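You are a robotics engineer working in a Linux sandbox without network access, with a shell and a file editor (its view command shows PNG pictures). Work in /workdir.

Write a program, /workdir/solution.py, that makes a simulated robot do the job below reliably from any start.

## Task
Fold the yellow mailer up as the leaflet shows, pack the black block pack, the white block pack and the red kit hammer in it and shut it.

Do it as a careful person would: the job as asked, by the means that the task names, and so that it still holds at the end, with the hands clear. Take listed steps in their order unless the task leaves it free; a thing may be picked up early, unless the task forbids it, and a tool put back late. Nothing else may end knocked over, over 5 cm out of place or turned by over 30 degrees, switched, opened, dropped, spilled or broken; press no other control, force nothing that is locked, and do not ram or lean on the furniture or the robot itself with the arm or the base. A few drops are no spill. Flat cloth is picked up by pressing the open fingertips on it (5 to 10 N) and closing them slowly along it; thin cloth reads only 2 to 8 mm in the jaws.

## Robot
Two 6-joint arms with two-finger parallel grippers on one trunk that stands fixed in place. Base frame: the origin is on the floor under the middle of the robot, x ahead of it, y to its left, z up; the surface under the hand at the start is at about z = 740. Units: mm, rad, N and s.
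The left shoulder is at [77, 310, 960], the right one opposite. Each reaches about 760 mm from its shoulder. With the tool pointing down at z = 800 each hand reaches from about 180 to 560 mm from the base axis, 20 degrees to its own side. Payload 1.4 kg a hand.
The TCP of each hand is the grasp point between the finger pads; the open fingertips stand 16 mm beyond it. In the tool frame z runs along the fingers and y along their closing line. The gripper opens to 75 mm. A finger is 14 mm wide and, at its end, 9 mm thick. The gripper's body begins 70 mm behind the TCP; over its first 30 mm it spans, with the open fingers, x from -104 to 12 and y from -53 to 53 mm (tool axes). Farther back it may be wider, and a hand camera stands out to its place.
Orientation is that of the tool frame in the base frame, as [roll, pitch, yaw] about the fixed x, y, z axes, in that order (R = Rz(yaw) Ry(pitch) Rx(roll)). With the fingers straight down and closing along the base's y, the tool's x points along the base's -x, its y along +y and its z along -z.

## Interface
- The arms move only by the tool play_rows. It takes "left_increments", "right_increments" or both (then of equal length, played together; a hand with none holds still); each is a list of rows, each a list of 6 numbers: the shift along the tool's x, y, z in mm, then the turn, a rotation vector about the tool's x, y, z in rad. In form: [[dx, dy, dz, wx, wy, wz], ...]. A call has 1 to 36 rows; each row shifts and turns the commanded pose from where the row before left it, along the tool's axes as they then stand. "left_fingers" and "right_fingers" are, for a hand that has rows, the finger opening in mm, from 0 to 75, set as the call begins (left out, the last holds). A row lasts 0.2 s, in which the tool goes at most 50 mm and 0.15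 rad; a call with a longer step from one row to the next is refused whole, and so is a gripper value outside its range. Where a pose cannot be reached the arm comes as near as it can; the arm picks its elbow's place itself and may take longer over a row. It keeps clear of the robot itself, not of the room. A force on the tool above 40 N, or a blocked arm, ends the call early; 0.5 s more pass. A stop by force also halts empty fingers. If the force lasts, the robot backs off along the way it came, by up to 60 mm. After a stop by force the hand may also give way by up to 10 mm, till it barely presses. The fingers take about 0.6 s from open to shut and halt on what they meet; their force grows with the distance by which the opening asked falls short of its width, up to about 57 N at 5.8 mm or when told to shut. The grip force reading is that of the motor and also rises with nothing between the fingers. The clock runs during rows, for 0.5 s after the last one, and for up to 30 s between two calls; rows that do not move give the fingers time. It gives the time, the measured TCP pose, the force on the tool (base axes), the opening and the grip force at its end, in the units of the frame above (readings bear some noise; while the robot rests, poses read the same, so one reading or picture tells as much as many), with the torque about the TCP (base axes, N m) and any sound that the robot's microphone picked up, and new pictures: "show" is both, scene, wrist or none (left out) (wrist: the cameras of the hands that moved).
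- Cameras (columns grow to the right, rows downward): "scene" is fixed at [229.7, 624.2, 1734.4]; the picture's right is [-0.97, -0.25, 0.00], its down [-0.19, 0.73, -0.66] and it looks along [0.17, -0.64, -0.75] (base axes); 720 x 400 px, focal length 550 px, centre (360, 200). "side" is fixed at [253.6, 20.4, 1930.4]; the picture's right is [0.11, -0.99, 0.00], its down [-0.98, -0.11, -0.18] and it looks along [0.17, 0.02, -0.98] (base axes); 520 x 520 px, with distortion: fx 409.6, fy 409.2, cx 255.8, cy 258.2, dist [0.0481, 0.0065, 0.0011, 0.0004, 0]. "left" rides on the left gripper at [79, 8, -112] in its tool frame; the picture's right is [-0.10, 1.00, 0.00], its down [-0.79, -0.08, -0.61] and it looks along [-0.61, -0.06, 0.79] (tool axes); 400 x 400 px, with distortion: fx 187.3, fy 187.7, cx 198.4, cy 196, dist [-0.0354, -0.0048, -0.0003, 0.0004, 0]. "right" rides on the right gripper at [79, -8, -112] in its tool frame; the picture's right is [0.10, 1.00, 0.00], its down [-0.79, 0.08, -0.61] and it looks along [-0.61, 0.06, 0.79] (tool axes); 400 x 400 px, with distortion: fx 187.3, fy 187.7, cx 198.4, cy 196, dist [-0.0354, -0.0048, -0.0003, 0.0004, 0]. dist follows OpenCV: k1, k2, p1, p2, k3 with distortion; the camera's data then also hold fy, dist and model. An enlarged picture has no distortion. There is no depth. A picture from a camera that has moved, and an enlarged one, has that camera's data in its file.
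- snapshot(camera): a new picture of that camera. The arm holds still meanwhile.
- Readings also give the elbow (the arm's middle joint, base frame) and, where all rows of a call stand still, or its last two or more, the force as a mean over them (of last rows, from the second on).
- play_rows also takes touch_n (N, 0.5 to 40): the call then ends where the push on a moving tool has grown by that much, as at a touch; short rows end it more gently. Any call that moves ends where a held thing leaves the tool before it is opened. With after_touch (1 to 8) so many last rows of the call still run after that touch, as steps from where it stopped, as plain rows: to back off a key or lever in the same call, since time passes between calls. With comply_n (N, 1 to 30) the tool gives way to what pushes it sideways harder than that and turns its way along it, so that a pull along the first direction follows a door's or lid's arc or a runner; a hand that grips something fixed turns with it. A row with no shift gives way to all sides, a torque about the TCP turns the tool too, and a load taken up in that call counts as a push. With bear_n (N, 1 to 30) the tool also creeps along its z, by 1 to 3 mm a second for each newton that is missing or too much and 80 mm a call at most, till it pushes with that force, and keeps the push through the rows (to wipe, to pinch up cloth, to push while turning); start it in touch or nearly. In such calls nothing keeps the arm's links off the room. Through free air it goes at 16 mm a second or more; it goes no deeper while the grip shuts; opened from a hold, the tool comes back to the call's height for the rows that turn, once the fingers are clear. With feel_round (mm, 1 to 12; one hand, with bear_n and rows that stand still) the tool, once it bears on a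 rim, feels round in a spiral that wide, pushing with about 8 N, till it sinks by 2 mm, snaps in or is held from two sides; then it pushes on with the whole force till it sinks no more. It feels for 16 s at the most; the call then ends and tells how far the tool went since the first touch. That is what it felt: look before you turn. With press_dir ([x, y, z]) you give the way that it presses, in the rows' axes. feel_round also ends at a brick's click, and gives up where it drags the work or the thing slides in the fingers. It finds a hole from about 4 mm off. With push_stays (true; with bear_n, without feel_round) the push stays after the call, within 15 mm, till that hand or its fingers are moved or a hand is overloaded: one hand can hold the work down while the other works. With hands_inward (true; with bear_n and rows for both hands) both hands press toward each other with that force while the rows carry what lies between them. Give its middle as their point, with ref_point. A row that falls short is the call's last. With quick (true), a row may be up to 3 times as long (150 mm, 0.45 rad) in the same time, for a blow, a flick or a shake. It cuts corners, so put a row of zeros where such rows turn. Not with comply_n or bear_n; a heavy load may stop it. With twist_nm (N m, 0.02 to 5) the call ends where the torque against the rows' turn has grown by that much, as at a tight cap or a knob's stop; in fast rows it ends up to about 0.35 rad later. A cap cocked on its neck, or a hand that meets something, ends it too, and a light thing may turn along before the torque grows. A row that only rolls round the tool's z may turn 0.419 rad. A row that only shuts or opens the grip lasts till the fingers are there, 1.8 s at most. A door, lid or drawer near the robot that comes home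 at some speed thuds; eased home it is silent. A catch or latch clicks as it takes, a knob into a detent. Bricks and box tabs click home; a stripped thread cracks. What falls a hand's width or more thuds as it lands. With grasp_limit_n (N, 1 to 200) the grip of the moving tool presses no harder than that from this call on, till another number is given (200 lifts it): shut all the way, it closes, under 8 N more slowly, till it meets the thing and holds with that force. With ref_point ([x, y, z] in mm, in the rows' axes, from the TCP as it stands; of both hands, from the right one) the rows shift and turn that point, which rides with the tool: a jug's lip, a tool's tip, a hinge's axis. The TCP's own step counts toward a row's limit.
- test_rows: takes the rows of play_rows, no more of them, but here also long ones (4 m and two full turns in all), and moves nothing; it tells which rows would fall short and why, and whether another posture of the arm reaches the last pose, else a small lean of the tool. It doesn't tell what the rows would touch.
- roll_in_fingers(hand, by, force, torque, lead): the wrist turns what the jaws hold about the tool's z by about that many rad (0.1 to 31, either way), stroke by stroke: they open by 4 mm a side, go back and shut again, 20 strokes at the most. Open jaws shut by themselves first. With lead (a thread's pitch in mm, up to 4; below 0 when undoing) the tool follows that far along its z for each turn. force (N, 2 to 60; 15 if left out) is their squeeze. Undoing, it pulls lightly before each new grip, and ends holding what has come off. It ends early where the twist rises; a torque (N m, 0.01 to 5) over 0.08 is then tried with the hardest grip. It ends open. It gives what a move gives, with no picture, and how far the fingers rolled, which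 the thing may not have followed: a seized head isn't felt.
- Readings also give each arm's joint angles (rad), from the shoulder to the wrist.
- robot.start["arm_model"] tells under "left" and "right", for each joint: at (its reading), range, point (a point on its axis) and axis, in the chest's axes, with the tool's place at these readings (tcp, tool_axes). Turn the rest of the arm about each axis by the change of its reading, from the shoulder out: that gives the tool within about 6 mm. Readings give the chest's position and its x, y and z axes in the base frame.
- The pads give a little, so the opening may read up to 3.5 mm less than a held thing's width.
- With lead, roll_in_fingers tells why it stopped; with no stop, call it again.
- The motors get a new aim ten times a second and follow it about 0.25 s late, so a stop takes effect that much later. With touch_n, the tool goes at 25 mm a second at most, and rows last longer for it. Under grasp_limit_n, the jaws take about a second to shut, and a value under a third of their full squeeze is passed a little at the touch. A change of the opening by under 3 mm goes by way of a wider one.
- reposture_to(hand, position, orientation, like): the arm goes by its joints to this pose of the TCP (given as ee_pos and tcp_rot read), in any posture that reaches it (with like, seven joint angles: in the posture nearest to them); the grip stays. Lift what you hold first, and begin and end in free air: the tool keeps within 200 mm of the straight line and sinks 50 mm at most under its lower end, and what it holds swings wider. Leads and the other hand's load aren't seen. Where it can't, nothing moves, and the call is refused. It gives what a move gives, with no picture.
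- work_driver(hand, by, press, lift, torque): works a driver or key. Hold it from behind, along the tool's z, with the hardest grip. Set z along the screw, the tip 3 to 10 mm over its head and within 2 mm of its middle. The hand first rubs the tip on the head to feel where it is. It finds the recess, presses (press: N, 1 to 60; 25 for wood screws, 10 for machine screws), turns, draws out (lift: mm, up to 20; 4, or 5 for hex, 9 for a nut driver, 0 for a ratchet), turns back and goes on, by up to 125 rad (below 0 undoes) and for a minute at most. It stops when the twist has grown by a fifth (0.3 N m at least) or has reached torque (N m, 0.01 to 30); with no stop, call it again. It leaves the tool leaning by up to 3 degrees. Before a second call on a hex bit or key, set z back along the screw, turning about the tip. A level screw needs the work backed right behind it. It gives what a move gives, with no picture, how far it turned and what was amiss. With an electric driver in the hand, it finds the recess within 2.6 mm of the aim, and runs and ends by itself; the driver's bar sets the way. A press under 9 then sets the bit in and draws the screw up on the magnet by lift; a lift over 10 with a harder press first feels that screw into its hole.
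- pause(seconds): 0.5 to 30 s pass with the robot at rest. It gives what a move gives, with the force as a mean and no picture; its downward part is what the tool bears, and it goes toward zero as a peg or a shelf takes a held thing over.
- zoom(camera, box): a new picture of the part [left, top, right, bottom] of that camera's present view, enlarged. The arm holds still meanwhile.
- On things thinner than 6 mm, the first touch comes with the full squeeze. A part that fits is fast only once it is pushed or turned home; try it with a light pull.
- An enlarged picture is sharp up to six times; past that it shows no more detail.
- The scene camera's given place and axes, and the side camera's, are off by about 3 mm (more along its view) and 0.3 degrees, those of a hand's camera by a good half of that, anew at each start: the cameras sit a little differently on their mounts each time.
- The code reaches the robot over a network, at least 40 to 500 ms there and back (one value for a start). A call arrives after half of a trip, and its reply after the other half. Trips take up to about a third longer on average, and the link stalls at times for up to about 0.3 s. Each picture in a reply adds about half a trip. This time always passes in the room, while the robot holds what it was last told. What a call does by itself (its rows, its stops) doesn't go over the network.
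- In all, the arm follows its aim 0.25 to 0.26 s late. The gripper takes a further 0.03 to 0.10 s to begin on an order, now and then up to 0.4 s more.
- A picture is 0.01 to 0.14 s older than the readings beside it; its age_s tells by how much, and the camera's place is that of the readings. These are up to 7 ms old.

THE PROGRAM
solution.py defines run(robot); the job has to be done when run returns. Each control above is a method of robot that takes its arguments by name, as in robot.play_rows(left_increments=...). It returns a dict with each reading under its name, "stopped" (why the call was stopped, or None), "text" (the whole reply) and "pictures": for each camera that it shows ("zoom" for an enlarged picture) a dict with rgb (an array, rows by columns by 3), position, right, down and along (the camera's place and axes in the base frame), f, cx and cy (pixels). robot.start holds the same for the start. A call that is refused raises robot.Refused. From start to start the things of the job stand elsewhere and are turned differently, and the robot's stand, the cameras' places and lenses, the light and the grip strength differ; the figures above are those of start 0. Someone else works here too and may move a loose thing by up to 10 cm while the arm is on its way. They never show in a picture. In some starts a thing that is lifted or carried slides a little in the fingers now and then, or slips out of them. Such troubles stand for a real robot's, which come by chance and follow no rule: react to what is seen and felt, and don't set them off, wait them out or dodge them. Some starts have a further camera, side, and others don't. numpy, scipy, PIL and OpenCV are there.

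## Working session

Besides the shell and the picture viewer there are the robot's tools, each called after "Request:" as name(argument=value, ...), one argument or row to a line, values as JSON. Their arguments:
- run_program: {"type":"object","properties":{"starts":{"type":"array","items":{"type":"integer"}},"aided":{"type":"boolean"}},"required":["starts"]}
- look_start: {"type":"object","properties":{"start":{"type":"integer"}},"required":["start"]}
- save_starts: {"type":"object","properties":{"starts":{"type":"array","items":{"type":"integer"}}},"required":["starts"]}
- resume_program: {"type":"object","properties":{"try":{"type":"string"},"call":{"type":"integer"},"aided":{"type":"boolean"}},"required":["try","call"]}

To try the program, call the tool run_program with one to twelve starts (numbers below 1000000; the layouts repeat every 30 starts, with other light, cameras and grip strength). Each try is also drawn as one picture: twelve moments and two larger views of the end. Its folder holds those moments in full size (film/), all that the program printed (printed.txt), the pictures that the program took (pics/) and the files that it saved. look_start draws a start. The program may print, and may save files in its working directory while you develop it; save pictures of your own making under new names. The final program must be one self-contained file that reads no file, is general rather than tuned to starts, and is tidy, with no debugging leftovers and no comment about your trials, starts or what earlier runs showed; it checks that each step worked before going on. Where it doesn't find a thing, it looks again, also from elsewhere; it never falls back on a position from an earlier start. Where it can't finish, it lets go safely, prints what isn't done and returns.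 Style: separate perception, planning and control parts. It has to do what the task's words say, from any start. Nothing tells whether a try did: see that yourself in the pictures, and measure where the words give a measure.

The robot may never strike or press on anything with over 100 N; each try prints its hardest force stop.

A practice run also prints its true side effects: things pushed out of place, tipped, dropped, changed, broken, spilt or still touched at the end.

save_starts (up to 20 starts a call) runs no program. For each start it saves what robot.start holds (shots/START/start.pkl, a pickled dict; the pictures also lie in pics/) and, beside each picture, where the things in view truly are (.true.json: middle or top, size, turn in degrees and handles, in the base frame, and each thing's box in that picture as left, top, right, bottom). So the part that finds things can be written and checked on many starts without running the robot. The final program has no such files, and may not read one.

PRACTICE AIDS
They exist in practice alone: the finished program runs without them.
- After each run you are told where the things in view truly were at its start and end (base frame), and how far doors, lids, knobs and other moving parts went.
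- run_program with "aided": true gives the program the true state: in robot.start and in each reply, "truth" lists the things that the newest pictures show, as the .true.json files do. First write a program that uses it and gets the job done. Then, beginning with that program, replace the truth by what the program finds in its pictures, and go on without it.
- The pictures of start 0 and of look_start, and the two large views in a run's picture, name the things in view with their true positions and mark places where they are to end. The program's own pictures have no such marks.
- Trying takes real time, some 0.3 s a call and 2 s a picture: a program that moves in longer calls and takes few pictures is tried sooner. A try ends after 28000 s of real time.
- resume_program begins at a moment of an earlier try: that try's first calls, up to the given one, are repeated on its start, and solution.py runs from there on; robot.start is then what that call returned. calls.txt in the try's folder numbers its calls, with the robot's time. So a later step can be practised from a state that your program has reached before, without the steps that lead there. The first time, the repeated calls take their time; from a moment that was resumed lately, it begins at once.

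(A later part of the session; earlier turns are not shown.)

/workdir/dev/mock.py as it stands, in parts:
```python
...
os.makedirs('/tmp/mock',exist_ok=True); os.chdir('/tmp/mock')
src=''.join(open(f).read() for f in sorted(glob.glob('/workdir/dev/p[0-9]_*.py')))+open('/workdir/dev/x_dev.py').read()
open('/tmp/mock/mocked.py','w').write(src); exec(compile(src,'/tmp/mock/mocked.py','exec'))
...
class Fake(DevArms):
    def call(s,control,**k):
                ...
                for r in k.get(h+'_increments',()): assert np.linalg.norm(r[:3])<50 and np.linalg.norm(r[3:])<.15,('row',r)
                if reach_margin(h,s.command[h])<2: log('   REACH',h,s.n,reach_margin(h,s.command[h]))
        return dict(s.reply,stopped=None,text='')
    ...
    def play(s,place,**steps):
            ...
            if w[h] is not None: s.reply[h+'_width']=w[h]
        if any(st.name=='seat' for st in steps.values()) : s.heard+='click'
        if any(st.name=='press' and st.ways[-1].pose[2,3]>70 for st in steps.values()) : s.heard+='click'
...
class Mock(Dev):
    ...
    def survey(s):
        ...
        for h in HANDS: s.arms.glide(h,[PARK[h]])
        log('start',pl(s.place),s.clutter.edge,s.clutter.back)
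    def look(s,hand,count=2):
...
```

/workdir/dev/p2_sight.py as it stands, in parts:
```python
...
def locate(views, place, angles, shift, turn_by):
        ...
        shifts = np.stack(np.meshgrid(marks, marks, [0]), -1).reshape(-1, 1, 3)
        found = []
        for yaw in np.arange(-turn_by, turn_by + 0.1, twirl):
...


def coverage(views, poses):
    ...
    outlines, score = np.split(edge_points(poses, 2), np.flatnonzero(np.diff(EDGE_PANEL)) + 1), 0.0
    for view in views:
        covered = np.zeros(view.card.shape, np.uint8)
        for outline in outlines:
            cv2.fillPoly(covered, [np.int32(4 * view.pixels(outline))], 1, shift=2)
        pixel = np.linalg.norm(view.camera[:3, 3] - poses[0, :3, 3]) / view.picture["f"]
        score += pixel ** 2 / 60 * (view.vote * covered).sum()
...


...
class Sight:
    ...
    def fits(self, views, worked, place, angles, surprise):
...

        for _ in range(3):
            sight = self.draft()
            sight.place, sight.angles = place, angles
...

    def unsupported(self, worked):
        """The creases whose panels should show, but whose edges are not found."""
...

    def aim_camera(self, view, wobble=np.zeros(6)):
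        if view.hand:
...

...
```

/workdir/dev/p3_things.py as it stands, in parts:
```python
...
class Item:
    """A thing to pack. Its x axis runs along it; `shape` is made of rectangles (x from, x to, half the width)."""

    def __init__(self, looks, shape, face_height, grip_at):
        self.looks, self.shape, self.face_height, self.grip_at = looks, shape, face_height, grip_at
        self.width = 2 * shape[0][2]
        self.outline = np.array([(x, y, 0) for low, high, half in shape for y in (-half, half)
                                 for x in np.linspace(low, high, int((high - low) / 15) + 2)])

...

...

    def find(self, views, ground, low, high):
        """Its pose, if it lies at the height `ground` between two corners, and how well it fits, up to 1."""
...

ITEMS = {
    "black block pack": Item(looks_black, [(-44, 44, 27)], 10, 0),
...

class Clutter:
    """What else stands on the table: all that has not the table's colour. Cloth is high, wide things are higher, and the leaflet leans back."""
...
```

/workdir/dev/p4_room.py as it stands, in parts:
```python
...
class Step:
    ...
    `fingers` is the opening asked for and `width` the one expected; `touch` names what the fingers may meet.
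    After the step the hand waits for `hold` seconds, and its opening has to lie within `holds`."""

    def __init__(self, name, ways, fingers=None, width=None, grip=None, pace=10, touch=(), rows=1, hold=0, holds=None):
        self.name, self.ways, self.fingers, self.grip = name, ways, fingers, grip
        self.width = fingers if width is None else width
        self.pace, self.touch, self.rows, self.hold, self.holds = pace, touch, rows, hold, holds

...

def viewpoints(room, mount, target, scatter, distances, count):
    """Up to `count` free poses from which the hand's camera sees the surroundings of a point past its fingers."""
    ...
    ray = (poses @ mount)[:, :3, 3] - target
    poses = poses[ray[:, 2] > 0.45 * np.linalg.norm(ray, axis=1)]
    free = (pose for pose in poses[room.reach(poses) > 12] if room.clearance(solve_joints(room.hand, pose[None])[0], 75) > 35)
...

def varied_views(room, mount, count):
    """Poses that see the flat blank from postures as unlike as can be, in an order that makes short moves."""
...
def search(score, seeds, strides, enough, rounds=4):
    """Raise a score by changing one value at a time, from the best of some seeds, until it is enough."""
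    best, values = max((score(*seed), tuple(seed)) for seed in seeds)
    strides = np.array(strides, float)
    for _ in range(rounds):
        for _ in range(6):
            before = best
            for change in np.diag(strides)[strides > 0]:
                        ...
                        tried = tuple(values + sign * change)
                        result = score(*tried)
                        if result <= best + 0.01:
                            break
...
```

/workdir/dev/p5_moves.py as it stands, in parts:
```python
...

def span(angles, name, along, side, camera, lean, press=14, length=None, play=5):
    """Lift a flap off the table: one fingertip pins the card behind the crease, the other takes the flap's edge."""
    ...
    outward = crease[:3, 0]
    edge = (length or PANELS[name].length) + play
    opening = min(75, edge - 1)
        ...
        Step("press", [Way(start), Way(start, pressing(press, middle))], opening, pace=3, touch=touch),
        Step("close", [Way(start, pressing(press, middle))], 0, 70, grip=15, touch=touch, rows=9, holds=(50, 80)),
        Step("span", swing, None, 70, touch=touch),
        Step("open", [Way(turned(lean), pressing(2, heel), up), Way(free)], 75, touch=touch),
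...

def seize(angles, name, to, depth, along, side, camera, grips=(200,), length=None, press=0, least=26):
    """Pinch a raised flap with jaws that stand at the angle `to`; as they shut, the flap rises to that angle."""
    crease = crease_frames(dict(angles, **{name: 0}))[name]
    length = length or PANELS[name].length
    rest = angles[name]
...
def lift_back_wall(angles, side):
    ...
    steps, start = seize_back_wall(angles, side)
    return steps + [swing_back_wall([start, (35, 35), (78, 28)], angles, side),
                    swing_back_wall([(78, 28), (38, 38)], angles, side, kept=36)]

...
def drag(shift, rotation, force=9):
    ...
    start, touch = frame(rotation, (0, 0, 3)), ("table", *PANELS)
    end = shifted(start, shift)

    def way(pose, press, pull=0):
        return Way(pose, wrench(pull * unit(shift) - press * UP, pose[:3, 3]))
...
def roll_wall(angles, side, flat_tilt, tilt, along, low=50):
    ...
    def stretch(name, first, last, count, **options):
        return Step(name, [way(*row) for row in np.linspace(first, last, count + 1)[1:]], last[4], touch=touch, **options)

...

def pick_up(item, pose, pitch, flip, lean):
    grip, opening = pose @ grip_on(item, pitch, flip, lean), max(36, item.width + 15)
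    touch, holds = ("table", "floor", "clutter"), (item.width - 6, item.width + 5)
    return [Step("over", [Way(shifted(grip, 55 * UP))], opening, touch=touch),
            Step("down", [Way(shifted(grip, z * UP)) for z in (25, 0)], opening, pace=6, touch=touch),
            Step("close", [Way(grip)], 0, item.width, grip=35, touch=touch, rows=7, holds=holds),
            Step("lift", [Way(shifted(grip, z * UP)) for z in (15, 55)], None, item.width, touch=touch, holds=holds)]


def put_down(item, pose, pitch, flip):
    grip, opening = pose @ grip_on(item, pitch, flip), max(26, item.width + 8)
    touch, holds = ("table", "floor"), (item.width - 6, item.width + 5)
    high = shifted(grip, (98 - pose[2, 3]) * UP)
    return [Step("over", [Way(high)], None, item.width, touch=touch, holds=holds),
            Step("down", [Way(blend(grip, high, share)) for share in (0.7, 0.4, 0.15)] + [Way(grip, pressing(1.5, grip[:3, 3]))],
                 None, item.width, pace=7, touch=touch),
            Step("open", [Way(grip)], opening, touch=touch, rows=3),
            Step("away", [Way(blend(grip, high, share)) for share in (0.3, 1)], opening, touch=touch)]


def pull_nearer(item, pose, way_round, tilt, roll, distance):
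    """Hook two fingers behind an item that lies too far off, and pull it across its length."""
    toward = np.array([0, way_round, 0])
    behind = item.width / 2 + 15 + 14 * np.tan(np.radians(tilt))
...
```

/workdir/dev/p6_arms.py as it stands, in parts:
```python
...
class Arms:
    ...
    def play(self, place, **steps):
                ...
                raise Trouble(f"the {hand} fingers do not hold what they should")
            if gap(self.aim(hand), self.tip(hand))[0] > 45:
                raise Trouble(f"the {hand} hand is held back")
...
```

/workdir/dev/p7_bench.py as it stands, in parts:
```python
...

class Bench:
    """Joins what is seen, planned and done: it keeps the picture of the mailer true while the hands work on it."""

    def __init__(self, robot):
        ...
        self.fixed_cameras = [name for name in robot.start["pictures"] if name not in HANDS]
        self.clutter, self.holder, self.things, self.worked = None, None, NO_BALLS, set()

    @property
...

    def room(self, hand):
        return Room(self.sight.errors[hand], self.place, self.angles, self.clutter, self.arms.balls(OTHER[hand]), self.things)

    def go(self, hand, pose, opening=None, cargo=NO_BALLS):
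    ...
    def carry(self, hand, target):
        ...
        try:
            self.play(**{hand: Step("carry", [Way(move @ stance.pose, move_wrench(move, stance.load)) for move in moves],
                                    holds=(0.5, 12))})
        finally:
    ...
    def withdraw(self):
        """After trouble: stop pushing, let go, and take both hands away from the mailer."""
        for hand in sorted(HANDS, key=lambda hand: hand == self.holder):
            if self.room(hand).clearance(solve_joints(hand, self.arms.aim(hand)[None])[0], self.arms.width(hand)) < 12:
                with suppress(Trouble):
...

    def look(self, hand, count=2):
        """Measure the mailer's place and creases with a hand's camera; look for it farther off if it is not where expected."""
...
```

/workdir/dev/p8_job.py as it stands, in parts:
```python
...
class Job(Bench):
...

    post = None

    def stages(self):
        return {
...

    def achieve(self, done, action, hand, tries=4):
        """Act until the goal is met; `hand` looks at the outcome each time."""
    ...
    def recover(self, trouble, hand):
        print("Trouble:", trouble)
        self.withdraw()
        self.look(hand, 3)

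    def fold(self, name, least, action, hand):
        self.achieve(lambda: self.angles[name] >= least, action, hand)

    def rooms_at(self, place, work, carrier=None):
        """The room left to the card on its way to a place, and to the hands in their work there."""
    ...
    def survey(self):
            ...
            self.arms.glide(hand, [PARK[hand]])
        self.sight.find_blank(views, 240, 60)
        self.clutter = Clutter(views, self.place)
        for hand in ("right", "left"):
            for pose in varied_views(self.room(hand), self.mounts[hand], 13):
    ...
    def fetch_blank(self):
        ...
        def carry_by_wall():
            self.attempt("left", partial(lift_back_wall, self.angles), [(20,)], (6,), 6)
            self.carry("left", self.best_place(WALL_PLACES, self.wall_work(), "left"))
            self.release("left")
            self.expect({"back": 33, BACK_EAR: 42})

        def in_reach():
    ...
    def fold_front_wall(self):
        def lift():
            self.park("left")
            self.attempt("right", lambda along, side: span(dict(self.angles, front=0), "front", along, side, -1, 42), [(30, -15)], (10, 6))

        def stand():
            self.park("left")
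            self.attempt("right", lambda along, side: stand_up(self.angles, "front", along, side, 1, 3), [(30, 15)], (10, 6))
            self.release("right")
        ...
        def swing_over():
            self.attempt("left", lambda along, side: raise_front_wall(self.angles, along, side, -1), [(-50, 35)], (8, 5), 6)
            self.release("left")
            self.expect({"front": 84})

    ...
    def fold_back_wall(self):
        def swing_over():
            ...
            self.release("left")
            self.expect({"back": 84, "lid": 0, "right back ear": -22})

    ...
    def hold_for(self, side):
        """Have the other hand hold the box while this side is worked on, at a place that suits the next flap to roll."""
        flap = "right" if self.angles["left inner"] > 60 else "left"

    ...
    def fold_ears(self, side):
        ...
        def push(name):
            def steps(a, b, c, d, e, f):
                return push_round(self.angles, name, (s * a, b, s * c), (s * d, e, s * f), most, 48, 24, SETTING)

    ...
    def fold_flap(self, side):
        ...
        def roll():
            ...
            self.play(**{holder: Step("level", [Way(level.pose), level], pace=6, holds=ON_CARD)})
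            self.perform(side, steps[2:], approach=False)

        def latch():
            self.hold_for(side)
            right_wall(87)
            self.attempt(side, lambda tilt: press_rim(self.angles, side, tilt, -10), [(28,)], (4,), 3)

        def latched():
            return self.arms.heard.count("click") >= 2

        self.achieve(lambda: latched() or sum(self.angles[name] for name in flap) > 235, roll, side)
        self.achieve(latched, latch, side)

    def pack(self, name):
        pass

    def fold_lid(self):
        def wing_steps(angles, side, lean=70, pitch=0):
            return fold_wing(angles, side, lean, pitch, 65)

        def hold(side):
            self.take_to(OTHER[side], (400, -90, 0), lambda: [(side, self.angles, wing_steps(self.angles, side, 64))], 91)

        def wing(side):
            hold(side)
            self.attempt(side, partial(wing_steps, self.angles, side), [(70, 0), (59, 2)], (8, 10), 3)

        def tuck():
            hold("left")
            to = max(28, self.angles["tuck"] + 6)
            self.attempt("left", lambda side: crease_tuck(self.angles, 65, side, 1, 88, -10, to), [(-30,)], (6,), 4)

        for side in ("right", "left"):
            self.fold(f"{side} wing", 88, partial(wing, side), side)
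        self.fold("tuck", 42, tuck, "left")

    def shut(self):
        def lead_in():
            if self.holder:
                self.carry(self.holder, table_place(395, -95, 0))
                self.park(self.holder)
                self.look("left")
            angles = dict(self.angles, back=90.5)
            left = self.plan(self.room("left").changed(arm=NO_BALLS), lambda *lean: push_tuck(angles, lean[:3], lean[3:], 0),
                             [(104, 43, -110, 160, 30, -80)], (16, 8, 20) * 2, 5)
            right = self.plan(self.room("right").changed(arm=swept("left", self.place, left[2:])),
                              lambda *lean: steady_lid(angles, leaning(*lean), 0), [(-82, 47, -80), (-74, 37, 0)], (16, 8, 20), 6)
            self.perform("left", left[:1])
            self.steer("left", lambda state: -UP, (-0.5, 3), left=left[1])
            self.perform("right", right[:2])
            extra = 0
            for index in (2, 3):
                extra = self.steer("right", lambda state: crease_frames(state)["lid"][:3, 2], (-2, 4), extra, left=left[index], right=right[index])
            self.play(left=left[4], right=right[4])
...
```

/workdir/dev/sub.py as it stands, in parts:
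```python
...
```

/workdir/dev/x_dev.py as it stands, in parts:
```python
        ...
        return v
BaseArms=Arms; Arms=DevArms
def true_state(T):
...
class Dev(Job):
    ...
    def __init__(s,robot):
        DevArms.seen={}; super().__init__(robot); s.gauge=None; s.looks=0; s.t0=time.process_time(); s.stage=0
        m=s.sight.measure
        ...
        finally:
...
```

```bash
cd /workdir/dev && python3 - <<'E'
from sub import *
f='p2_sight.py'
between(f,'''        for _ in range(3):
            sight = self.draft()''','''    def unsupported''','''        doubtful = worked
        for _ in range(3):
            sight = self.draft()
            sight.place, sight.angles = place, angles
            sight = sight.loosened(worked)
            sight.refine(views)
            yield sight
            place, guess, angles = sight.place, angles, sight.angles
            for name in CREASES:
                found, shown = sight.support[name]
                if name not in self.locked and not name.endswith("top") and (name in doubtful or found < 0.5 * shown - 1):
                    choice = max(({**angles, name: angle} for angle in range(-40, 131, 5)), key=promise)
                    if promise(choice) > promise(angles) + 3:
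                        angles = choice
            if max(abs(angles[name] - guess[name]) for name in CREASES) < 8 and angles is sight.angles:
                return
            doubtful = ()

''')
between(f,'    def unsupported','    def aim_camera','')

f='p4_room.py'
sub(f,'''    After the step the hand waits for `hold` seconds, and its opening has to lie within `holds`."""

    def __init__(self, name, ways, fingers=None, width=None, grip=None, pace=10, touch=(), rows=1, hold=0, holds=None):''','''    After the step the opening has to lie within `holds`, and the hand within `slack` of its aim; then it waits for `hold` seconds."""

    def __init__(self, name, ways, fingers=None, width=None, grip=None, pace=10, touch=(), rows=1, hold=0, holds=None, slack=45):''')
sub(f,'self.hold, self.holds = pace, touch, rows, hold, holds','self.hold, self.holds, self.slack = pace, touch, rows, hold, holds, slack')
sub('p6_arms.py','self.tip(hand))[0] > 45:','self.tip(hand))[0] > step.slack:')
sub(f,'''def viewpoints(room, mount, target, scatter, distances, count):''','''def viewpoints(room, mount, target, scatter, distances, count, steep=0.45):''')
sub(f,'ray[:, 2] > 0.45 *','ray[:, 2] > steep *')
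sub(f,'''def varied_views(''','''def overhead_view(room, mount, start, target):
    """A pose, not far from the present one, from which the camera looks down on a point as steeply as it can."""
    def cost(pose):
        travel = abs(np.subtract(*solve_joints(room.hand, np.array([pose, start]))[0])).max()
        return travel / 1500 - unit((pose @ mount)[:3, 3] - target)[2]

    for steep in (0.93, 0.8, 0.62):
        poses = viewpoints(room, mount, target, (15, 15, 0), (210, 300), 50, steep)
        if poses:
            return min(poses, key=cost)
    return None


def varied_views(''')
sub(f,'''    """Raise a score by changing one value at a time, from the best of some seeds, until it is enough."""
    best, values = max((score(*seed), tuple(seed)) for seed in seeds)
    strides = np.array(strides, float)
''','''    """Raise a score by changing one value at a time, from the best of some seeds, until it is enough.

    No value strays from the seed by more than four of its strides."""
    best, values = max((score(*seed), tuple(seed)) for seed in seeds)
    seed, strides, most = values, np.array(strides, float), 4.01 * np.array(strides)
''')
sub(f,'''                        result = score(*tried)
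''','''                        result = score(*tried) if (abs(np.subtract(tried, seed)) <= most).all() else -np.inf
''')

f='p5_moves.py'
sub(f,'press=14, length=None, play=5):','hold=0, press=14, play=5):')
sub(f,'edge = (length or PANELS[name].length) + play','edge = PANELS[name].length + play')
sub(f,'rows=9, holds=(50, 80))','rows=9, holds=(edge - 24, 80))')
sub(f,'Step("span", swing, None, 70, touch=touch)','Step("span", swing, None, 70, touch=touch, hold=hold)')
sub(f,'grips=(200,), length=None, press=0','grips=(200,), press=0')
sub(f,'length = length or PANELS[name].length','length = PANELS[name].length')
sub(f,'''    end = shifted(start, shift)

    def way(pose, press''','''    end = shifted(start, shift + min(0.3 * np.linalg.norm(shift), 18) * unit(shift))

    def way(pose, press''')
sub(f,'''last[4], touch=touch, **options)''','''last[4], touch=touch, slack=20, **options)''')
between(f,'def pick_up(','def pull_nearer','''def pick_up(item, pose, pitch, flip, lean):
    """Lift an item; the fingertips are set down lightly on what it lies on."""
    grip, opening = pose @ grip_on(item, pitch, flip, lean), min(75, item.width + 24)
    touch, holds = ("table", "floor", "clutter"), (item.width - 6, item.width + 5)
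    low = Way(grip, pressing(2, grip[:3, 3]))
    return [Step("over", [Way(shifted(grip, 60 * UP))], opening, touch=touch),
            Step("down", [Way(shifted(grip, 25 * UP)), Way(grip), low], opening, pace=6, touch=touch, slack=13),
            Step("close", [low], 0, item.width, grip=35, touch=touch, rows=7, holds=holds),
            Step("lift", [Way(shifted(grip, z * UP)) for z in (0, 15, 60)], None, item.width, touch=touch, holds=holds)]


def put_down(item, grip):
    """Lower an item into the box until the fingertips are at `grip`, and let it go."""
    opening, touch, holds = max(26, item.width + 8), ("table", "floor"), (item.width - 6, item.width + 5)
    high = shifted(grip, (102 - grip[2, 3]) * UP)
    return [Step("over", [Way(high)], None, item.width, touch=touch, holds=holds),
            Step("down", [Way(blend(grip, high, share)) for share in (0.7, 0.4, 0.15)] + [Way(grip, pressing(1, grip[:3, 3]))],
                 None, item.width, pace=7, touch=touch, slack=25),
            Step("open", [Way(grip)], opening, touch=touch, rows=3),
            Step("away", [Way(blend(grip, high, share)) for share in (0.3, 1)], opening, touch=touch)]


''')

f='p3_things.py'
sub(f,'''`shape` is made of rectangles (x from, x to, half the width)."""

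    def __init__(self, looks, shape, face_height, grip_at):
        self.looks, self.shape, self.face_height, self.grip_at = looks, shape, face_height, grip_at
''','''`shape` is made of rectangles (x from, x to, half the width).

    `sure` is the fit from which it counts as found, and `slot` is its place in the box."""

    def __init__(self, looks, sure, shape, face_height, grip_at, slot):
        self.looks, self.sure, self.shape, self.face_height, self.grip_at, self.slot = looks, sure, shape, face_height, grip_at, slot
''')
between(f,'ITEMS = {','class Clutter','''BOARD = TABLE + 8
ITEMS = {
    "black block pack": Item(looks_black, 0.6, [(-44, 44, 27)], 10, 0, frame(origin=(3, -36, CARD))),
    "white block pack": PaleItem(looks_white, 0.72, [(-44, 44, 27)], 17, 0, frame(origin=(3, 36, CARD))),
    "red kit hammer": Item(looks_red, 0.42, [(-60, 44, 5), (44, 60, 29)], 8, 16, frame(rot_z(-90), (3, 0, CARD + 17))),
}


''')
between(f,'    def find(self, views','            found = []','''    def find(self, view, ground, middle, reach):
        """Its pose, if it lies at the height `ground` within reach of a point, and how well it fits, up to 1."""
        yaws, low, high = np.arange(0, 180 * len(self.shape), 5), np.subtract(middle, reach), np.add(middle, reach)
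        for cell in (2.5, 1):
            rgb, seen = from_above(view, level_grid(low - 80, high + 80, ground + self.face_height, cell))
            evidence = np.float32(self.evidence(rgb, cell) * seen[..., None])
''')

f='p7_bench.py'
between(f,'''        try:
            self.play(**{hand: Step("carry"''','''        finally:''','''        shift = (moves[-1] @ stance.pose - stance.pose)[:3, 3]
        pull = (1.2 - 0.3 * stance.load[2]) * shift / max(np.linalg.norm(shift), 15)
        ways = [Way(move @ stance.pose, move_wrench(move, stance.load)) for move in moves]
        ways = [Way(way.pose, way.load + wrench(pull, way.pose[:3, 3])) for way in ways[1:]] + ways[-1:]
        try:
            self.play(**{hand: Step("carry", ways, holds=(0.5, 12))})
''')
sub(f,'''        self.clutter, self.holder, self.things, self.worked = None, None, NO_BALLS, set()
''','''        self.clutter, self.holder, self.worked, self.lying = None, None, set(), {}
''')
sub(f,'''    def room(self, hand):
        return Room(self.sight.errors[hand], self.place, self.angles, self.clutter, self.arms.balls(OTHER[hand]), self.things)
''','''    def room(self, hand):
        return Room(self.sight.errors[hand], self.place, self.angles, self.clutter, self.arms.balls(OTHER[hand]))
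''')
sub(f,'''        """After trouble: stop pushing, let go, and take both hands away from the mailer."""
''','''        """After trouble: stop pushing, let go, and take both hands away from the mailer."""
        self.expect({name: max(self.sight.measured[name], set_angle(self.angles[name])) for name in self.worked})
''')
sub(f,'''    def look(self''','''    def view_over(self, point):
        """A picture from the left hand that looks down on a point."""
        pose = overhead_view(self.room("left"), self.mounts["left"], self.arms.aim("left"), np.array(point))
        if pose is None:
            raise Trouble("the left hand cannot look there")
        return self.picture_from("left", pose)

    def spot(self, name):
        """Find an item: where it lay last, or else anywhere on the table."""
        item, last = ITEMS[name], self.lying[name][:2, 3]
        for middle in [last, *sorted(TABLE_POINTS, key=lambda point: np.linalg.norm(point - last))]:
            with suppress(Trouble):
                pose, fit = item.find(self.view_over((*middle, BOARD)), BOARD, middle, 130)
                if fit > 0.7 * item.sure and np.linalg.norm(pose[:2, 3] - middle) > 40:
                    pose, fit = item.find(self.view_over(pose[:3, 3]), BOARD, pose[:2, 3], 40)
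                if fit > item.sure:
                    self.lying[name] = pose
                    return pose
        raise Trouble(f"the {name} is not to be found")

    def look(self''')
sub(f,'''

class Bench''','''TABLE_POINTS = np.array([(x, y) for x in (350, 530) for y in (-260, -80, 100, 280, 420)])


class Bench''')

f='p8_job.py'
sub(f,'hand, tries=4):','hand, tries=6):')
sub(f,'''        self.withdraw()
        self.look(hand, 3)
''','''        self.withdraw()
        try:
            self.look(hand, 3)
        except Trouble:
            self.park(hand)
            self.look(OTHER[hand], 3)
''')
sub(f,'''        self.sight.find_blank(views, 240, 60)
''','''        self.sight.find_blank(views, 240, 60)
        over_board = views[-2:]
''')
sub(f,'''        for view in views:
            self.sight.aim_camera(view)
        self.clutter = Clutter(views, self.place)
        self.survey_views = views
''','''        self.sight.anchor()
        for view in views:
            self.sight.aim_camera(view)
        self.clutter = Clutter(views, self.place)
        for name, item in ITEMS.items():
            self.lying[name] = max((item.find(view, BOARD, (470, 200), 230) for view in over_board), key=lambda found: found[1])[0]
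''')
sub(f,'''            self.attempt("left", partial(lift_back_wall, self.angles), [(20,)], (6,), 6)
            self.carry("left", self.best_place(WALL_PLACES, self.wall_work(), "left"))
            self.release("left")
            self.expect({"back": 33, BACK_EAR: 42})
''','''            self.attempt("left", partial(lift_back_wall, self.angles), [(20,)], (6,), 6)
            self.carry("left", self.best_place(WALL_PLACES, self.wall_work(), "left"))
            self.release("left")
            self.expect({"back": 29, BACK_EAR: 39})
''')
sub(f,'''"front", along, side, -1, 42), [(30, -15)], (10, 6))''','''"front", along, side, -1, 42, 5), [(45, -15)], (5, 6))
            self.expect({"front": 18})''')
sub(f,'[(30, 15)], (10, 6))','[(45, 15)], (5, 6))')
sub(f,'[(-50, 35)], (8, 5), 6)','[(-50, 35)], (6, 5), 6)')
sub(f,'self.expect({"front": 84})','self.expect({"front": 86, "left front ear": -13, "right front ear": -13})')
sub(f,'''self.expect({"back": 84, "lid": 0, "right back ear": -22})''','''self.expect({"back": 89, "lid": 0, "right back ear": -22})
            self.worked.update(("left wing", "right wing"))''')
sub(f,'''flap = "right" if self.angles["left inner"] > 60 else "left"''','''flap = "right" if self.sight.locked else "left"''')
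sub(f,'most, 48, 24, SETTING)','most, 48, self.low if "back" in name else 24, SETTING)')
sub(f,'''    post = None
''','''    post = None
    low = 24
''')
sub(f,'''            self.perform(side, steps[2:], approach=False)
''','''            self.perform(side, steps[2:], approach=False)
            listen()
''')
sub(f,'''[(28,)], (4,), 3)

        def latched():
            return self.arms.heard.count("click") >= 2

        self.achieve(lambda: latched() or sum(self.angles[name] for name in flap) > 235, roll, side)
        self.achieve(latched, latch, side)
''','''[(28,)], (4,), 3)
            listen()

        def listen():
            if self.arms.heard.count("click") >= 2:
                locked = {f"{side} front ear": 90, f"{side} back ear": 90, **dict(zip(flap, (90, 84, 96)))}
                self.expect(locked)
                self.sight.locked = self.sight.locked | set(locked)
            return flap[0] in self.sight.locked

        def rolled():
            return self.angles[flap[0]] > 75 and sum(self.angles[name] for name in flap) > 240

        self.achieve(listen, lambda: latch() if rolled() else roll(), side)
''')
between(f,'    def pack(self','    def fold_lid','''    def pack(self, name):
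        """Pick an item up with the left hand and lay it in the box."""
        item = ITEMS[name]

        def slot(flip, item=item):
            return item.slot @ frame(rot_z(180 * flip))

        def laying(pitch, flip, item=item):
            return put_down(item, slot(flip, item) @ grip_on(item, pitch, flip))

        def make_way():
            if self.holder:
                work = [("left", self.angles, laying(26, 0, other)) for other in ITEMS.values()]
                self.carry(self.holder, self.best_place([(400, -90, -15)], work, self.holder))
                self.park(self.holder)
                self.park("right")
                self.look("left")

        def fetch():
            pose = self.spot(name)
            local = inverse(self.place) @ pose
            others = [item_balls(ITEMS[other], self.lying[other]) for other in ITEMS if other != name]
            room = self.room("left").changed(things=np.vstack(others))
            (pitch, flip, lean), margin = search(lambda *grip: room.score(pick_up(item, local, *grip) + laying(*grip[:2])),
                                                 [(pitch, flip, 0) for pitch in (12, 28) for flip in (0, 1)], (4, 0, 2), 5)
            steps = pick_up(item, local, pitch, flip, lean)
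            if min(room.reach(self.place @ step.ways[0].pose) for step in steps) < 4:
                way_round = np.sign(pose[:2, 1] @ ((60, 300) - pose[:2, 3]))
                self.perform("left", self.plan(room, lambda *lean: pull_nearer(item, local, way_round, *lean, 40), [(28, 0)], (5, 10), 5))
                return None
            self.perform("left", self.plan(room, lambda: steps, [()], ())[:1])
            again, fit = item.find(self.arms.snapshot("left"), BOARD, pose[:2, 3], 40)
            if fit < 0.6 * item.sure or abs((inverse(pose) @ again)[1, 3]) > 7 or abs(sin(heading(again) - heading(pose))) > 0.2:
                return None
            self.perform("left", steps[1:], approach=False)
            return pitch, flip

        def lay(pitch, flip):
            grip = grip_on(item, pitch, flip)
            over = self.place @ laying(pitch, flip)[0].ways[0].pose
            self.go("left", over, cargo=item_balls(item, inverse(grip)))
            held = self.arms.tip("left") @ inverse(grip)
            seen, fit = item.find(self.arms.snapshot("left"), held[2, 3], held[:2, 3], 25)
            slid = (inverse(held) @ seen)[0, 3] * (fit > 0.6 * item.sure)
            self.perform("left", put_down(item, slot(flip) @ shifted(grip, (-slid, 0, 0))), approach=False)

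        def transfer():
            make_way()
            grip = fetch()
            if grip:
                lay(*grip)
                self.lying[name] = self.place @ slot(grip[1])

        def packed():
            if np.linalg.norm((self.lying[name] - self.place)[:2, 3]) > 100:
                return False
            level = TABLE + item.slot[2, 3]
            pose, fit = item.find(self.view_over((*self.place[:2, 3], level)), level, self.place[:2, 3], 80)
            return fit > 0.7 * item.sure and (abs(apply(inverse(self.place) @ pose, item.outline)[:, :2]) < (68, 102)).all()

        self.achieve(packed, transfer, "left")

''')
f='p5_moves.py'
sub(f,'''    return steps + [swing_back_wall([start, (35, 35), (78, 28)], angles, side),
                    swing_back_wall([(78, 28), (38, 38)], angles, side, kept=36)]''','''    if angles["back"] > 24:
        return steps
    return steps + [swing_back_wall([start, (35, 35), (78, 28)], angles, side),
                    swing_back_wall([(78, 28), (38, 38)], angles, side, kept=36)]''')
f='x_dev.py'
sub(f,"""; pickle.dump(([v.raw for v in s.survey_views],s.arms.seen,s.gauge),open('survey.pkl','wb'))""","""; log('  items',[(pl(p),[t['centre'][:2] for k,t in s.arms.seen.items() if k==n]) for n,p in s.lying.items()])""")
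sub(f,"(np.linalg.norm(d[:2,3])>9 or abs(heading(d))>3)","(np.linalg.norm(d[:2,3])>22 or abs(heading(d))>5)")
sub(f,"if n in A and s.fix and abs(a-A[n])>6:","if n in A and s.fix and abs(a-A[n])>12 and n.split()[-1] not in('top','inner'):")
sub(f,"""'w',s.arms.width(h))""","""'w',s.arms.width(h),s.changes())""")
sub(f,"""    def compare(s):""","""    def changes(s):
        M,A=true_state(getattr(s.arms,'truth',{})); old=vars(s).setdefault('told',{}); new={n:a for n,a in A.items() if abs(a-old.get(n,0))>2}; old.update(new)
        txt=' '.join('%s=%.0f'%(short(n),a) for n,a in new.items())
        if M is not None and s.gauge is not None:
            d=inverse(s.place)@s.gauge@M
            if gap(d,old.get('M',np.eye(4)))>(3,0) or gap(d,old.get('M',np.eye(4)))[1]>1.5: txt+=' M%s'%pl(d); old['M']=d
        return txt
    def compare(s):""")
sub(f,"""BaseArms=Arms;""","""def _find(s,view,ground,middle,reach,f=Item.find):
    pose,fit=f(s,view,ground,middle,reach); n=[k for k,v in ITEMS.items() if v is s][0]; t=DevArms.me.seen.get(n); e=''
    if t: e='true (%.0f,%.0f,%.0f,%.0f)'%(*t['centre'],t['yaw'])
    log('  find',n[:5],pl(pose),'z%.0f fit %.2f'%(ground,fit),e); pickle.dump((view.raw,view.camera,n,ground,middle,reach,t),open(f'find{DevArms.me.n}{n[0]}.pkl','wb')); return pose,fit
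Item.find=_find
BaseArms=Arms;""")
sub(f,"DevArms.seen={}; super().__init__(robot);","DevArms.seen={}; super().__init__(robot); DevArms.me=s.arms;")
f='mock.py'
sub(f,"""        log('start',pl""","""        s.lying={n:frame(rot_z(s.T[n]['yaw']),(*s.T[n]['centre'][:2],748)) for n in ITEMS}
        def find(item,view,ground,middle,reach):
            n=[k for k,v in ITEMS.items() if v is item][0]
            return (s.lying[n] if reach!=25 else frame(origin=(*middle,ground))),1
        Item.find=find
        log('start',pl""")
sub(f,"if any(st.name=='seat' for st in steps.values()) : s.heard+='click'","if any(st.name=='seat' for st in steps.values()) : s.heard+='click click'")
sub(f,"""    def look(s,hand""","""    def play(s,**steps):
        super().play(**steps)
        for st in steps.values():
            if st.name=='pull':
                d=s.place[:3,:3]@(st.ways[-1].pose-st.ways[0].pose)[:3,3]; p=s.arms.tip('left'); n=min(s.lying,key=lambda n:np.linalg.norm((s.lying[n]-p)[:3,3])); s.lying[n]=shifted(s.lying[n],40*unit(d)); log('PULL',n)
    def look(s,hand""")
E
cat > /tmp/m2.py <<'E'
import sys; ks=sys.argv[1:]; __name__='x'; exec(open('/workdir/dev/mock.py').read())
class P(Mock):
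    def survey(s):
        super().survey(); s.sight.place=table_place(400,-150,-10)
        s.expect(dict(front=88,back=88,**{f'{a} {b}':v for a in SIDES for b,v in (('front ear',90),('back ear',90),('outer',90),('top',84),('inner',96))}))
        s.hold('left',91)
        for n in ITEMS: 
            log(n[:3],pl(s.lying[n])); s.pack(n)
for k in ks:
    log('#### start',k)
    try: mock(int(k),False,0,P)
    except KeyError as e: log('no truth',e)
E
cat > /tmp/r2.sh <<'E'
export OMP_NUM_THREADS=1; python3 /tmp/m2.py 0 1 2 3 4 5 6 7 8 9 > /tmp/a.txt 2>&1 & python3 /tmp/m2.py 10 11 12 13 14 15 16 17 18 19 > /tmp/b.txt 2>&1; wait
cat /tmp/a.txt /tmp/b.txt | grep -v '^==\|^start\|^FAILED Zero' | sed -E 's/ [0-9.]+s$//; s/ \| .*//; s/ +/ /g; s/the arm.s //; s/\.0\)/)/' | awk '/^####/{printf "\n%s:",$3;next} {printf "%s;",$0}' | cut -c1-300
E
time bash /tmp/r2.sh
```

```text
0:bla (414,159,-121); place (336,-138,1) slide 42 -5 tuck@down;whi (490,122,-118);red (605,65,-26); plan l [] 3 clutter@close;
1:bla (582,260,118); place (336,-138,1) slide 42 -5 tuck@down;whi (511,214,121);red (403,144,-147); REACH left 44 1.1368683772161603e-13; REACH left 45 1.1368683772161603e-13; REACH left 48 1.1368683772161603e-13;
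2:bla (368,215,-108); place (336,-138,1) slide 42 -5 tuck@down;whi (450,195,-105);red (575,166,-13); plan l [] 3 clutter@close;
3:bla (358,154,-68); place (336,-138,1) slide 42 -5 tuck@down;whi (433,193,-64);red (547,252,27); plan l [] 3 clutter@close;
4:bla (639,212,103); place (336,-138,1) slide 42 -5 tuck@down; plan l [ 21. -40.] 2 reach@down;PULL black block pack;whi (558,186,106);red (436,147,-162); REACH left 50 1.1368683772161603e-13; REACH left 51 1.1368683772161603e-13; REACH left 54 1.1368683772161603e-13;
5:bla (628,91,88); place (336,-138,1) slide 42 -5 tuck@down; plan l [ 24. -40.] -1 reach@down; REACH left 15 -1.053198007390023; REACH left 16 -1.053198007390023; REACH left 17 -1.053198007390023;PULL black block pack; REACH left 18 0.875987408433744; REACH left 19 0.4468044963876139;whi (543,87,91)
6:bla (572,366,179); place (336,-138,1) slide 42 -5 tuck@down;whi (577,281,-178);red (586,153,-86); plan l [] 3 clutter@close;
7:bla (417,65,-78); place (336,-138,1) slide 22 -5 tuck@down; plan l [] -1 left wing@down;whi (498,90,-74);red (620,128,17); plan l [] 3 clutter@close;
8:bla (452,41,-14); place (336,-138,1) slide 38 -5 tuck@down; plan l [] -3 left wing@over; REACH left 20 1.1368683772161603e-13; REACH left 21 1.1368683772161603e-13; REACH left 24 1.1368683772161603e-13;whi (465,124,-11);red (485,251,81); plan l [] 3 clutter@close;
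9:bla (292,278,-103); place (336,-138,1) slide 42 -5 tuck@down;whi (376,266,-100);red (502,247,-8); plan l [] 3 clutter@close;
10:bla (379,136,-94); place (336,-138,1) slide 42 -5 tuck@down;whi (463,138,-90);red (591,141,1); plan l [] 3 clutter@close;
11:bla (385,68,-93); place (336,-138,1) slide 22 -5 tuck@down; plan l [] 0 left wing@close;whi (470,71,-89);red (598,76,2); plan l [] 3 clutter@close;
12:bla (491,372,-167); place (336,-138,1) slide 42 -5 tuck@down;whi (518,292,-163);red (558,170,-72); plan l [] 3 clutter@close;
13:bla (530,251,83); place (336,-138,1) slide 42 -5 tuck@down;whi (445,253,87);red (317,256,178); plan l [] 0 the robot@close; REACH left 44 1.1368683772161603e-13; REACH left 45 1.1368683772161603e-13; REACH left 48 1.1368683772161603e-13;
14:bla (580,197,95); place (336,-138,1) slide 42 -5 tuck@down;whi (496,182,98);red (370,160,-170); REACH left 44 1.1368683772161603e-13; REACH left 45 1.1368683772161603e-13; REACH left 48 1.1368683772161603e-13;
15:bla (372,189,-102); place (336,-138,1) slide 42 -5 tuck@down;whi (456,179,-99);red (583,163,-7); plan l [] 3 clutter@close;
16:bla (544,378,158); place (336,-138,1) slide 42 -5 tuck@down;whi (520,296,161);red (482,174,-107); plan l [] 3 clutter@close;
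17:bla (583,320,162); place (336,-138,1) slide 42 -5 tuck@down;whi (565,237,166);red (537,112,-103); plan l [] 3 clutter@close;
18:bla (300,228,-104); place (336,-138,1) slide 42 -5 tuck@down;whi (384,215,-101);red (510,194,-9); plan l [] 3 clutter@close;
19:bla (531,364,160); place (336,-138,1) slide 42 -5 tuck@down;whi (509,282,163);red (476,158,-105); plan l [] 3 clutter@close;
real	1m32.926s
user	2m37.515s
sys	0m13.024s
```

```bash
cd /workdir/dev && python3 - <<'E'
from sub import *
sub('p3_things.py','rot_z(-90), (3, 0, CARD + 17)','rot_z(-72), (3, 0, CARD + 17)')
f='p8_job.py'
sub(f,'''                self.carry(self.holder, self.best_place([(400, -90, -15)], work, self.holder))
''','''                clear = min(-90, *(pose[1, 3] - 220 for pose in self.lying.values()))
                self.carry(self.holder, self.best_place([(380, clear, -12)], work, self.holder, (12, 4, 4)))
''')
sub(f,'[(28, 0)], (5, 10), 5)','[(34, 180)], (4, 15), 5)')
sub(f,'for pitch in (12, 28) for flip in (0, 1)], (4, 0, 2), 5)','for pitch in (18, 28) for flip in (0, 1)], (3, 0, 2), 5)')
sub(f,'''            self.perform("left", self.plan(room, lambda: steps, [()], ())[:1])
''','''            self.perform("left", self.plan(room, lambda: steps + laying(pitch, flip), [()], ())[:1])
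''')
sub('mock.py',"reach_margin(h,s.command[h])<2: log('   REACH',h,s.n,reach_margin(h,s.command[h]))","reach_margin(h,s.command[h])<2: log('   REACH',h[0],s.n,'%.0f'%reach_margin(h,s.command[h]))")
E
sed -i 's/log(n\[:3\],pl(s.lying\[n\]))/log(n[0])/' /tmp/m2.py; bash /tmp/r2.sh | sed 's/plan l \[\] //g'
```

```text
0:b; place (338,-139,-1) slide 47 0 tuck@down;w; 3 a thing@open;r;
1:b; place (356,-106,4) slide 49 1 tuck@down;w;r;
2:b; place (356,-106,4) slide 57 1 tuck@down;w;r;
3:b; place (356,-106,4) slide 57 1 tuck@down;w;r;
4:b; place (356,-106,4) slide 49 1 tuck@down;w;r;
5:b; place (338,-133,1) slide 41 1 lid@down;PULL black block pack;w; 3 a thing@open;r;
6:b; place (356,-106,4) slide 57 1 tuck@down;w;r;
7:b; place (338,-139,-1) slide 25 0 tuck@down; 0 left wing@close;w; 3 a thing@open;r;
8:b; place (332,-163,-9) slide 54 -7 reach@away; -4 the robot@away;TROUBLE the left hand has no room for 'away' because of the robot;
9:b; place (356,-106,4) slide 57 1 tuck@down;w;r;
10:b; place (356,-106,4) slide 57 1 tuck@down;w;r;
11:b; place (338,-136,0) slide 20 1 tuck@down; 0 left wing@down;w; 3 a thing@open;r;
12:b; place (356,-106,4) slide 57 1 tuck@down;w;r;
13:b; place (356,-106,4) slide 57 1 tuck@down;w;r; -7 tuck@down;TROUBLE the left hand has no room for 'down' because of tuck;
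14:b; place (356,-106,4) slide 57 1 tuck@down;w;r;
15:b; place (356,-106,4) slide 57 1 tuck@down;w;r;
16:b; place (356,-106,4) slide 57 1 tuck@down;w;r;
17:b; place (359,-112,4) slide 60 1 lid@down;w;r;
18:b; place (356,-106,4) slide 57 1 tuck@down;w;r;
19:b; place (356,-106,4) slide 57 1 tuck@down;w;r;
```

```bash
cd /workdir/dev && cat > /tmp/e5.py <<'E'
exec(open('/workdir/dev/planx.py').read())
ang=dict.fromkeys(CREASES,0); ang.update(front=88,back=88,**{f'{a} {b}':v for a in SIDES for b,v in (('front ear',90),('back ear',90),('outer',90),('top',84),('inner',96))})
for P in [(360,-110,0),(360,-110,-20),(400,-110,-20),(360,-170,-20),(360,-170,0),(400,-110,15)]:
  room=Room(ArmErrors('left'),MM(*P),ang,None); print(P)
  for n,it in ITEMS.items():
    print('  ',n[:3],' ; '.join('%d: %s'%(p,brief(room.margins(put_down(it,it.slot@grip_on(it,p,0))),1)) for p in (12,20,28,36,42)))
E
python3 /tmp/e5.py
```

```text
(360, -110, 0)
   bla 12: -18 lid@down ; 20: -7 lid@down ; 28: 5 right inner@open ; 36: 5 right inner@open ; 42: 4 front@down
   whi 12: -23 tuck@down ; 20: -7 lid@down ; 28: 5 left inner@open ; 36: 5 left inner@open ; 42: 4 front@down
   red 12: -18 tuck@down ; 20: -9 tuck@down ; 28: 0 tuck@down ; 36: -2 left outer@down ; 42: 0 left top@down
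(360, -110, -20)
   bla 12: -36 tuck@down ; 20: -8 tuck@down ; 28: 5 right inner@open ; 36: 5 right inner@open ; 42: 4 front@down
   whi 12: -34 tuck@down ; 20: -12 tuck@down ; 28: 5 left inner@open ; 36: 5 left inner@open ; 42: 4 front@down
   red 12: -36 tuck@away ; 20: -29 tuck@down ; 28: -20 tuck@down ; 36: -10 tuck@down ; 42: -3 tuck@down
(400, -110, -20)
   bla 12: -29 reach@away ; 20: -10 tuck@down ; 28: 5 right inner@open ; 36: 5 right inner@open ; 42: 4 front@down
   whi 12: -32 tuck@down ; 20: -14 tuck@down ; 28: 5 left inner@open ; 36: 5 left inner@open ; 42: 4 front@down
   red 12: -33 tuck@down ; 20: -31 tuck@down ; 28: -23 tuck@down ; 36: -13 tuck@down ; 42: -6 tuck@down
(360, -170, -20)
   bla 12: -57 reach@away ; 20: -30 reach@away ; 28: -3 reach@away ; 36: 5 right inner@open ; 42: 4 front@down
   whi 12: -36 tuck@away ; 20: -10 tuck@down ; 28: 5 left inner@open ; 36: 5 left inner@open ; 42: 4 front@down
   red 12: -47 reach@away ; 20: -23 tuck@down ; 28: -16 tuck@down ; 36: -7 tuck@down ; 42: 0 left top@down
(360, -170, 0)
   bla 12: -66 reach@away ; 20: -48 reach@away ; 28: -31 reach@away ; 36: -15 reach@away ; 42: -3 reach@away
   whi 12: -19 lid@down ; 20: -7 lid@down ; 28: 5 left inner@open ; 36: 5 left inner@open ; 42: 4 front@down
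   red 12: -47 reach@away ; 20: -13 reach@away ; 28: 3 lid@down ; 36: -2 left outer@down ; 42: 0 left top@down
(400, -110, 15)
   bla 12: -45 reach@away ; 20: -32 reach@away ; 28: -19 reach@away ; 36: -7 reach@away ; 42: 0 reach@away
   whi 12: -16 lid@down ; 20: -7 lid@down ; 28: 5 left inner@open ; 36: 5 left inner@open ; 42: 4 front@down
   red 12: -23 reach@away ; 20: -1 lid@down ; 28: 3 lid@down ; 36: -2 left outer@down ; 42: 0 left top@down
```

```bash
cd /workdir/dev && sed -i '/^for P in/,$d' /tmp/e5.py && cat >> /tmp/e5.py <<'E'
it=ITEMS['red kit hammer']
for P in [(360,-110,-10),(400,-110,-20),(360,-170,-20)]:
  room=Room(ArmErrors('left'),MM(*P),ang,None); print(P)
  for lean,yaw in ((15,-85),(22,-85),(22,-70)):
    sl=frame(rot_z(yaw+90)@rot_y(-lean)@rot_z(-90),(3,0,CARD+17+29*sin(lean)-2))
    print('  ',lean,yaw,' ; '.join('%d: %s'%(p,brief(room.margins(put_down(it,sl@grip_on(it,p,0))),1)) for p in (4,12,20,28,36)))
E
python3 /tmp/e5.py
```

```text
(360, -110, -10)
   15 -85 4: 10 right top@open ; 12: 17 front@down ; 20: 15 front@down ; 28: 11 left top@down ; 36: 3 left outer@down
   22 -85 4: 8 right top@open ; 12: 9 front@down ; 20: 8 front@down ; 28: 5 front@down ; 36: 1 front@down
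   22 -70 4: 4 right top@open ; 12: 11 front@down ; 20: 8 front@down ; 28: 5 front@down ; 36: -6 left top@down
(400, -110, -20)
   15 -85 4: 8 reach@away ; 12: 17 front@down ; 20: 15 front@down ; 28: 11 left top@down ; 36: 3 left outer@down
   22 -85 4: 8 right top@open ; 12: 9 front@down ; 20: 8 front@down ; 28: 5 front@down ; 36: 1 front@down
   22 -70 4: 4 right top@open ; 12: 11 front@down ; 20: 8 front@down ; 28: 5 front@down ; 36: -6 left top@down
(360, -170, -20)
   15 -85 4: -24 reach@away ; 12: 1 reach@away ; 20: 15 front@down ; 28: 11 left top@down ; 36: 3 left outer@down
   22 -85 4: -3 reach@away ; 12: 9 front@down ; 20: 8 front@down ; 28: 5 front@down ; 36: 1 front@down
   22 -70 4: -30 reach@away ; 12: 1 reach@away ; 20: 8 front@down ; 28: 5 front@down ; 36: -6 left top@down
```

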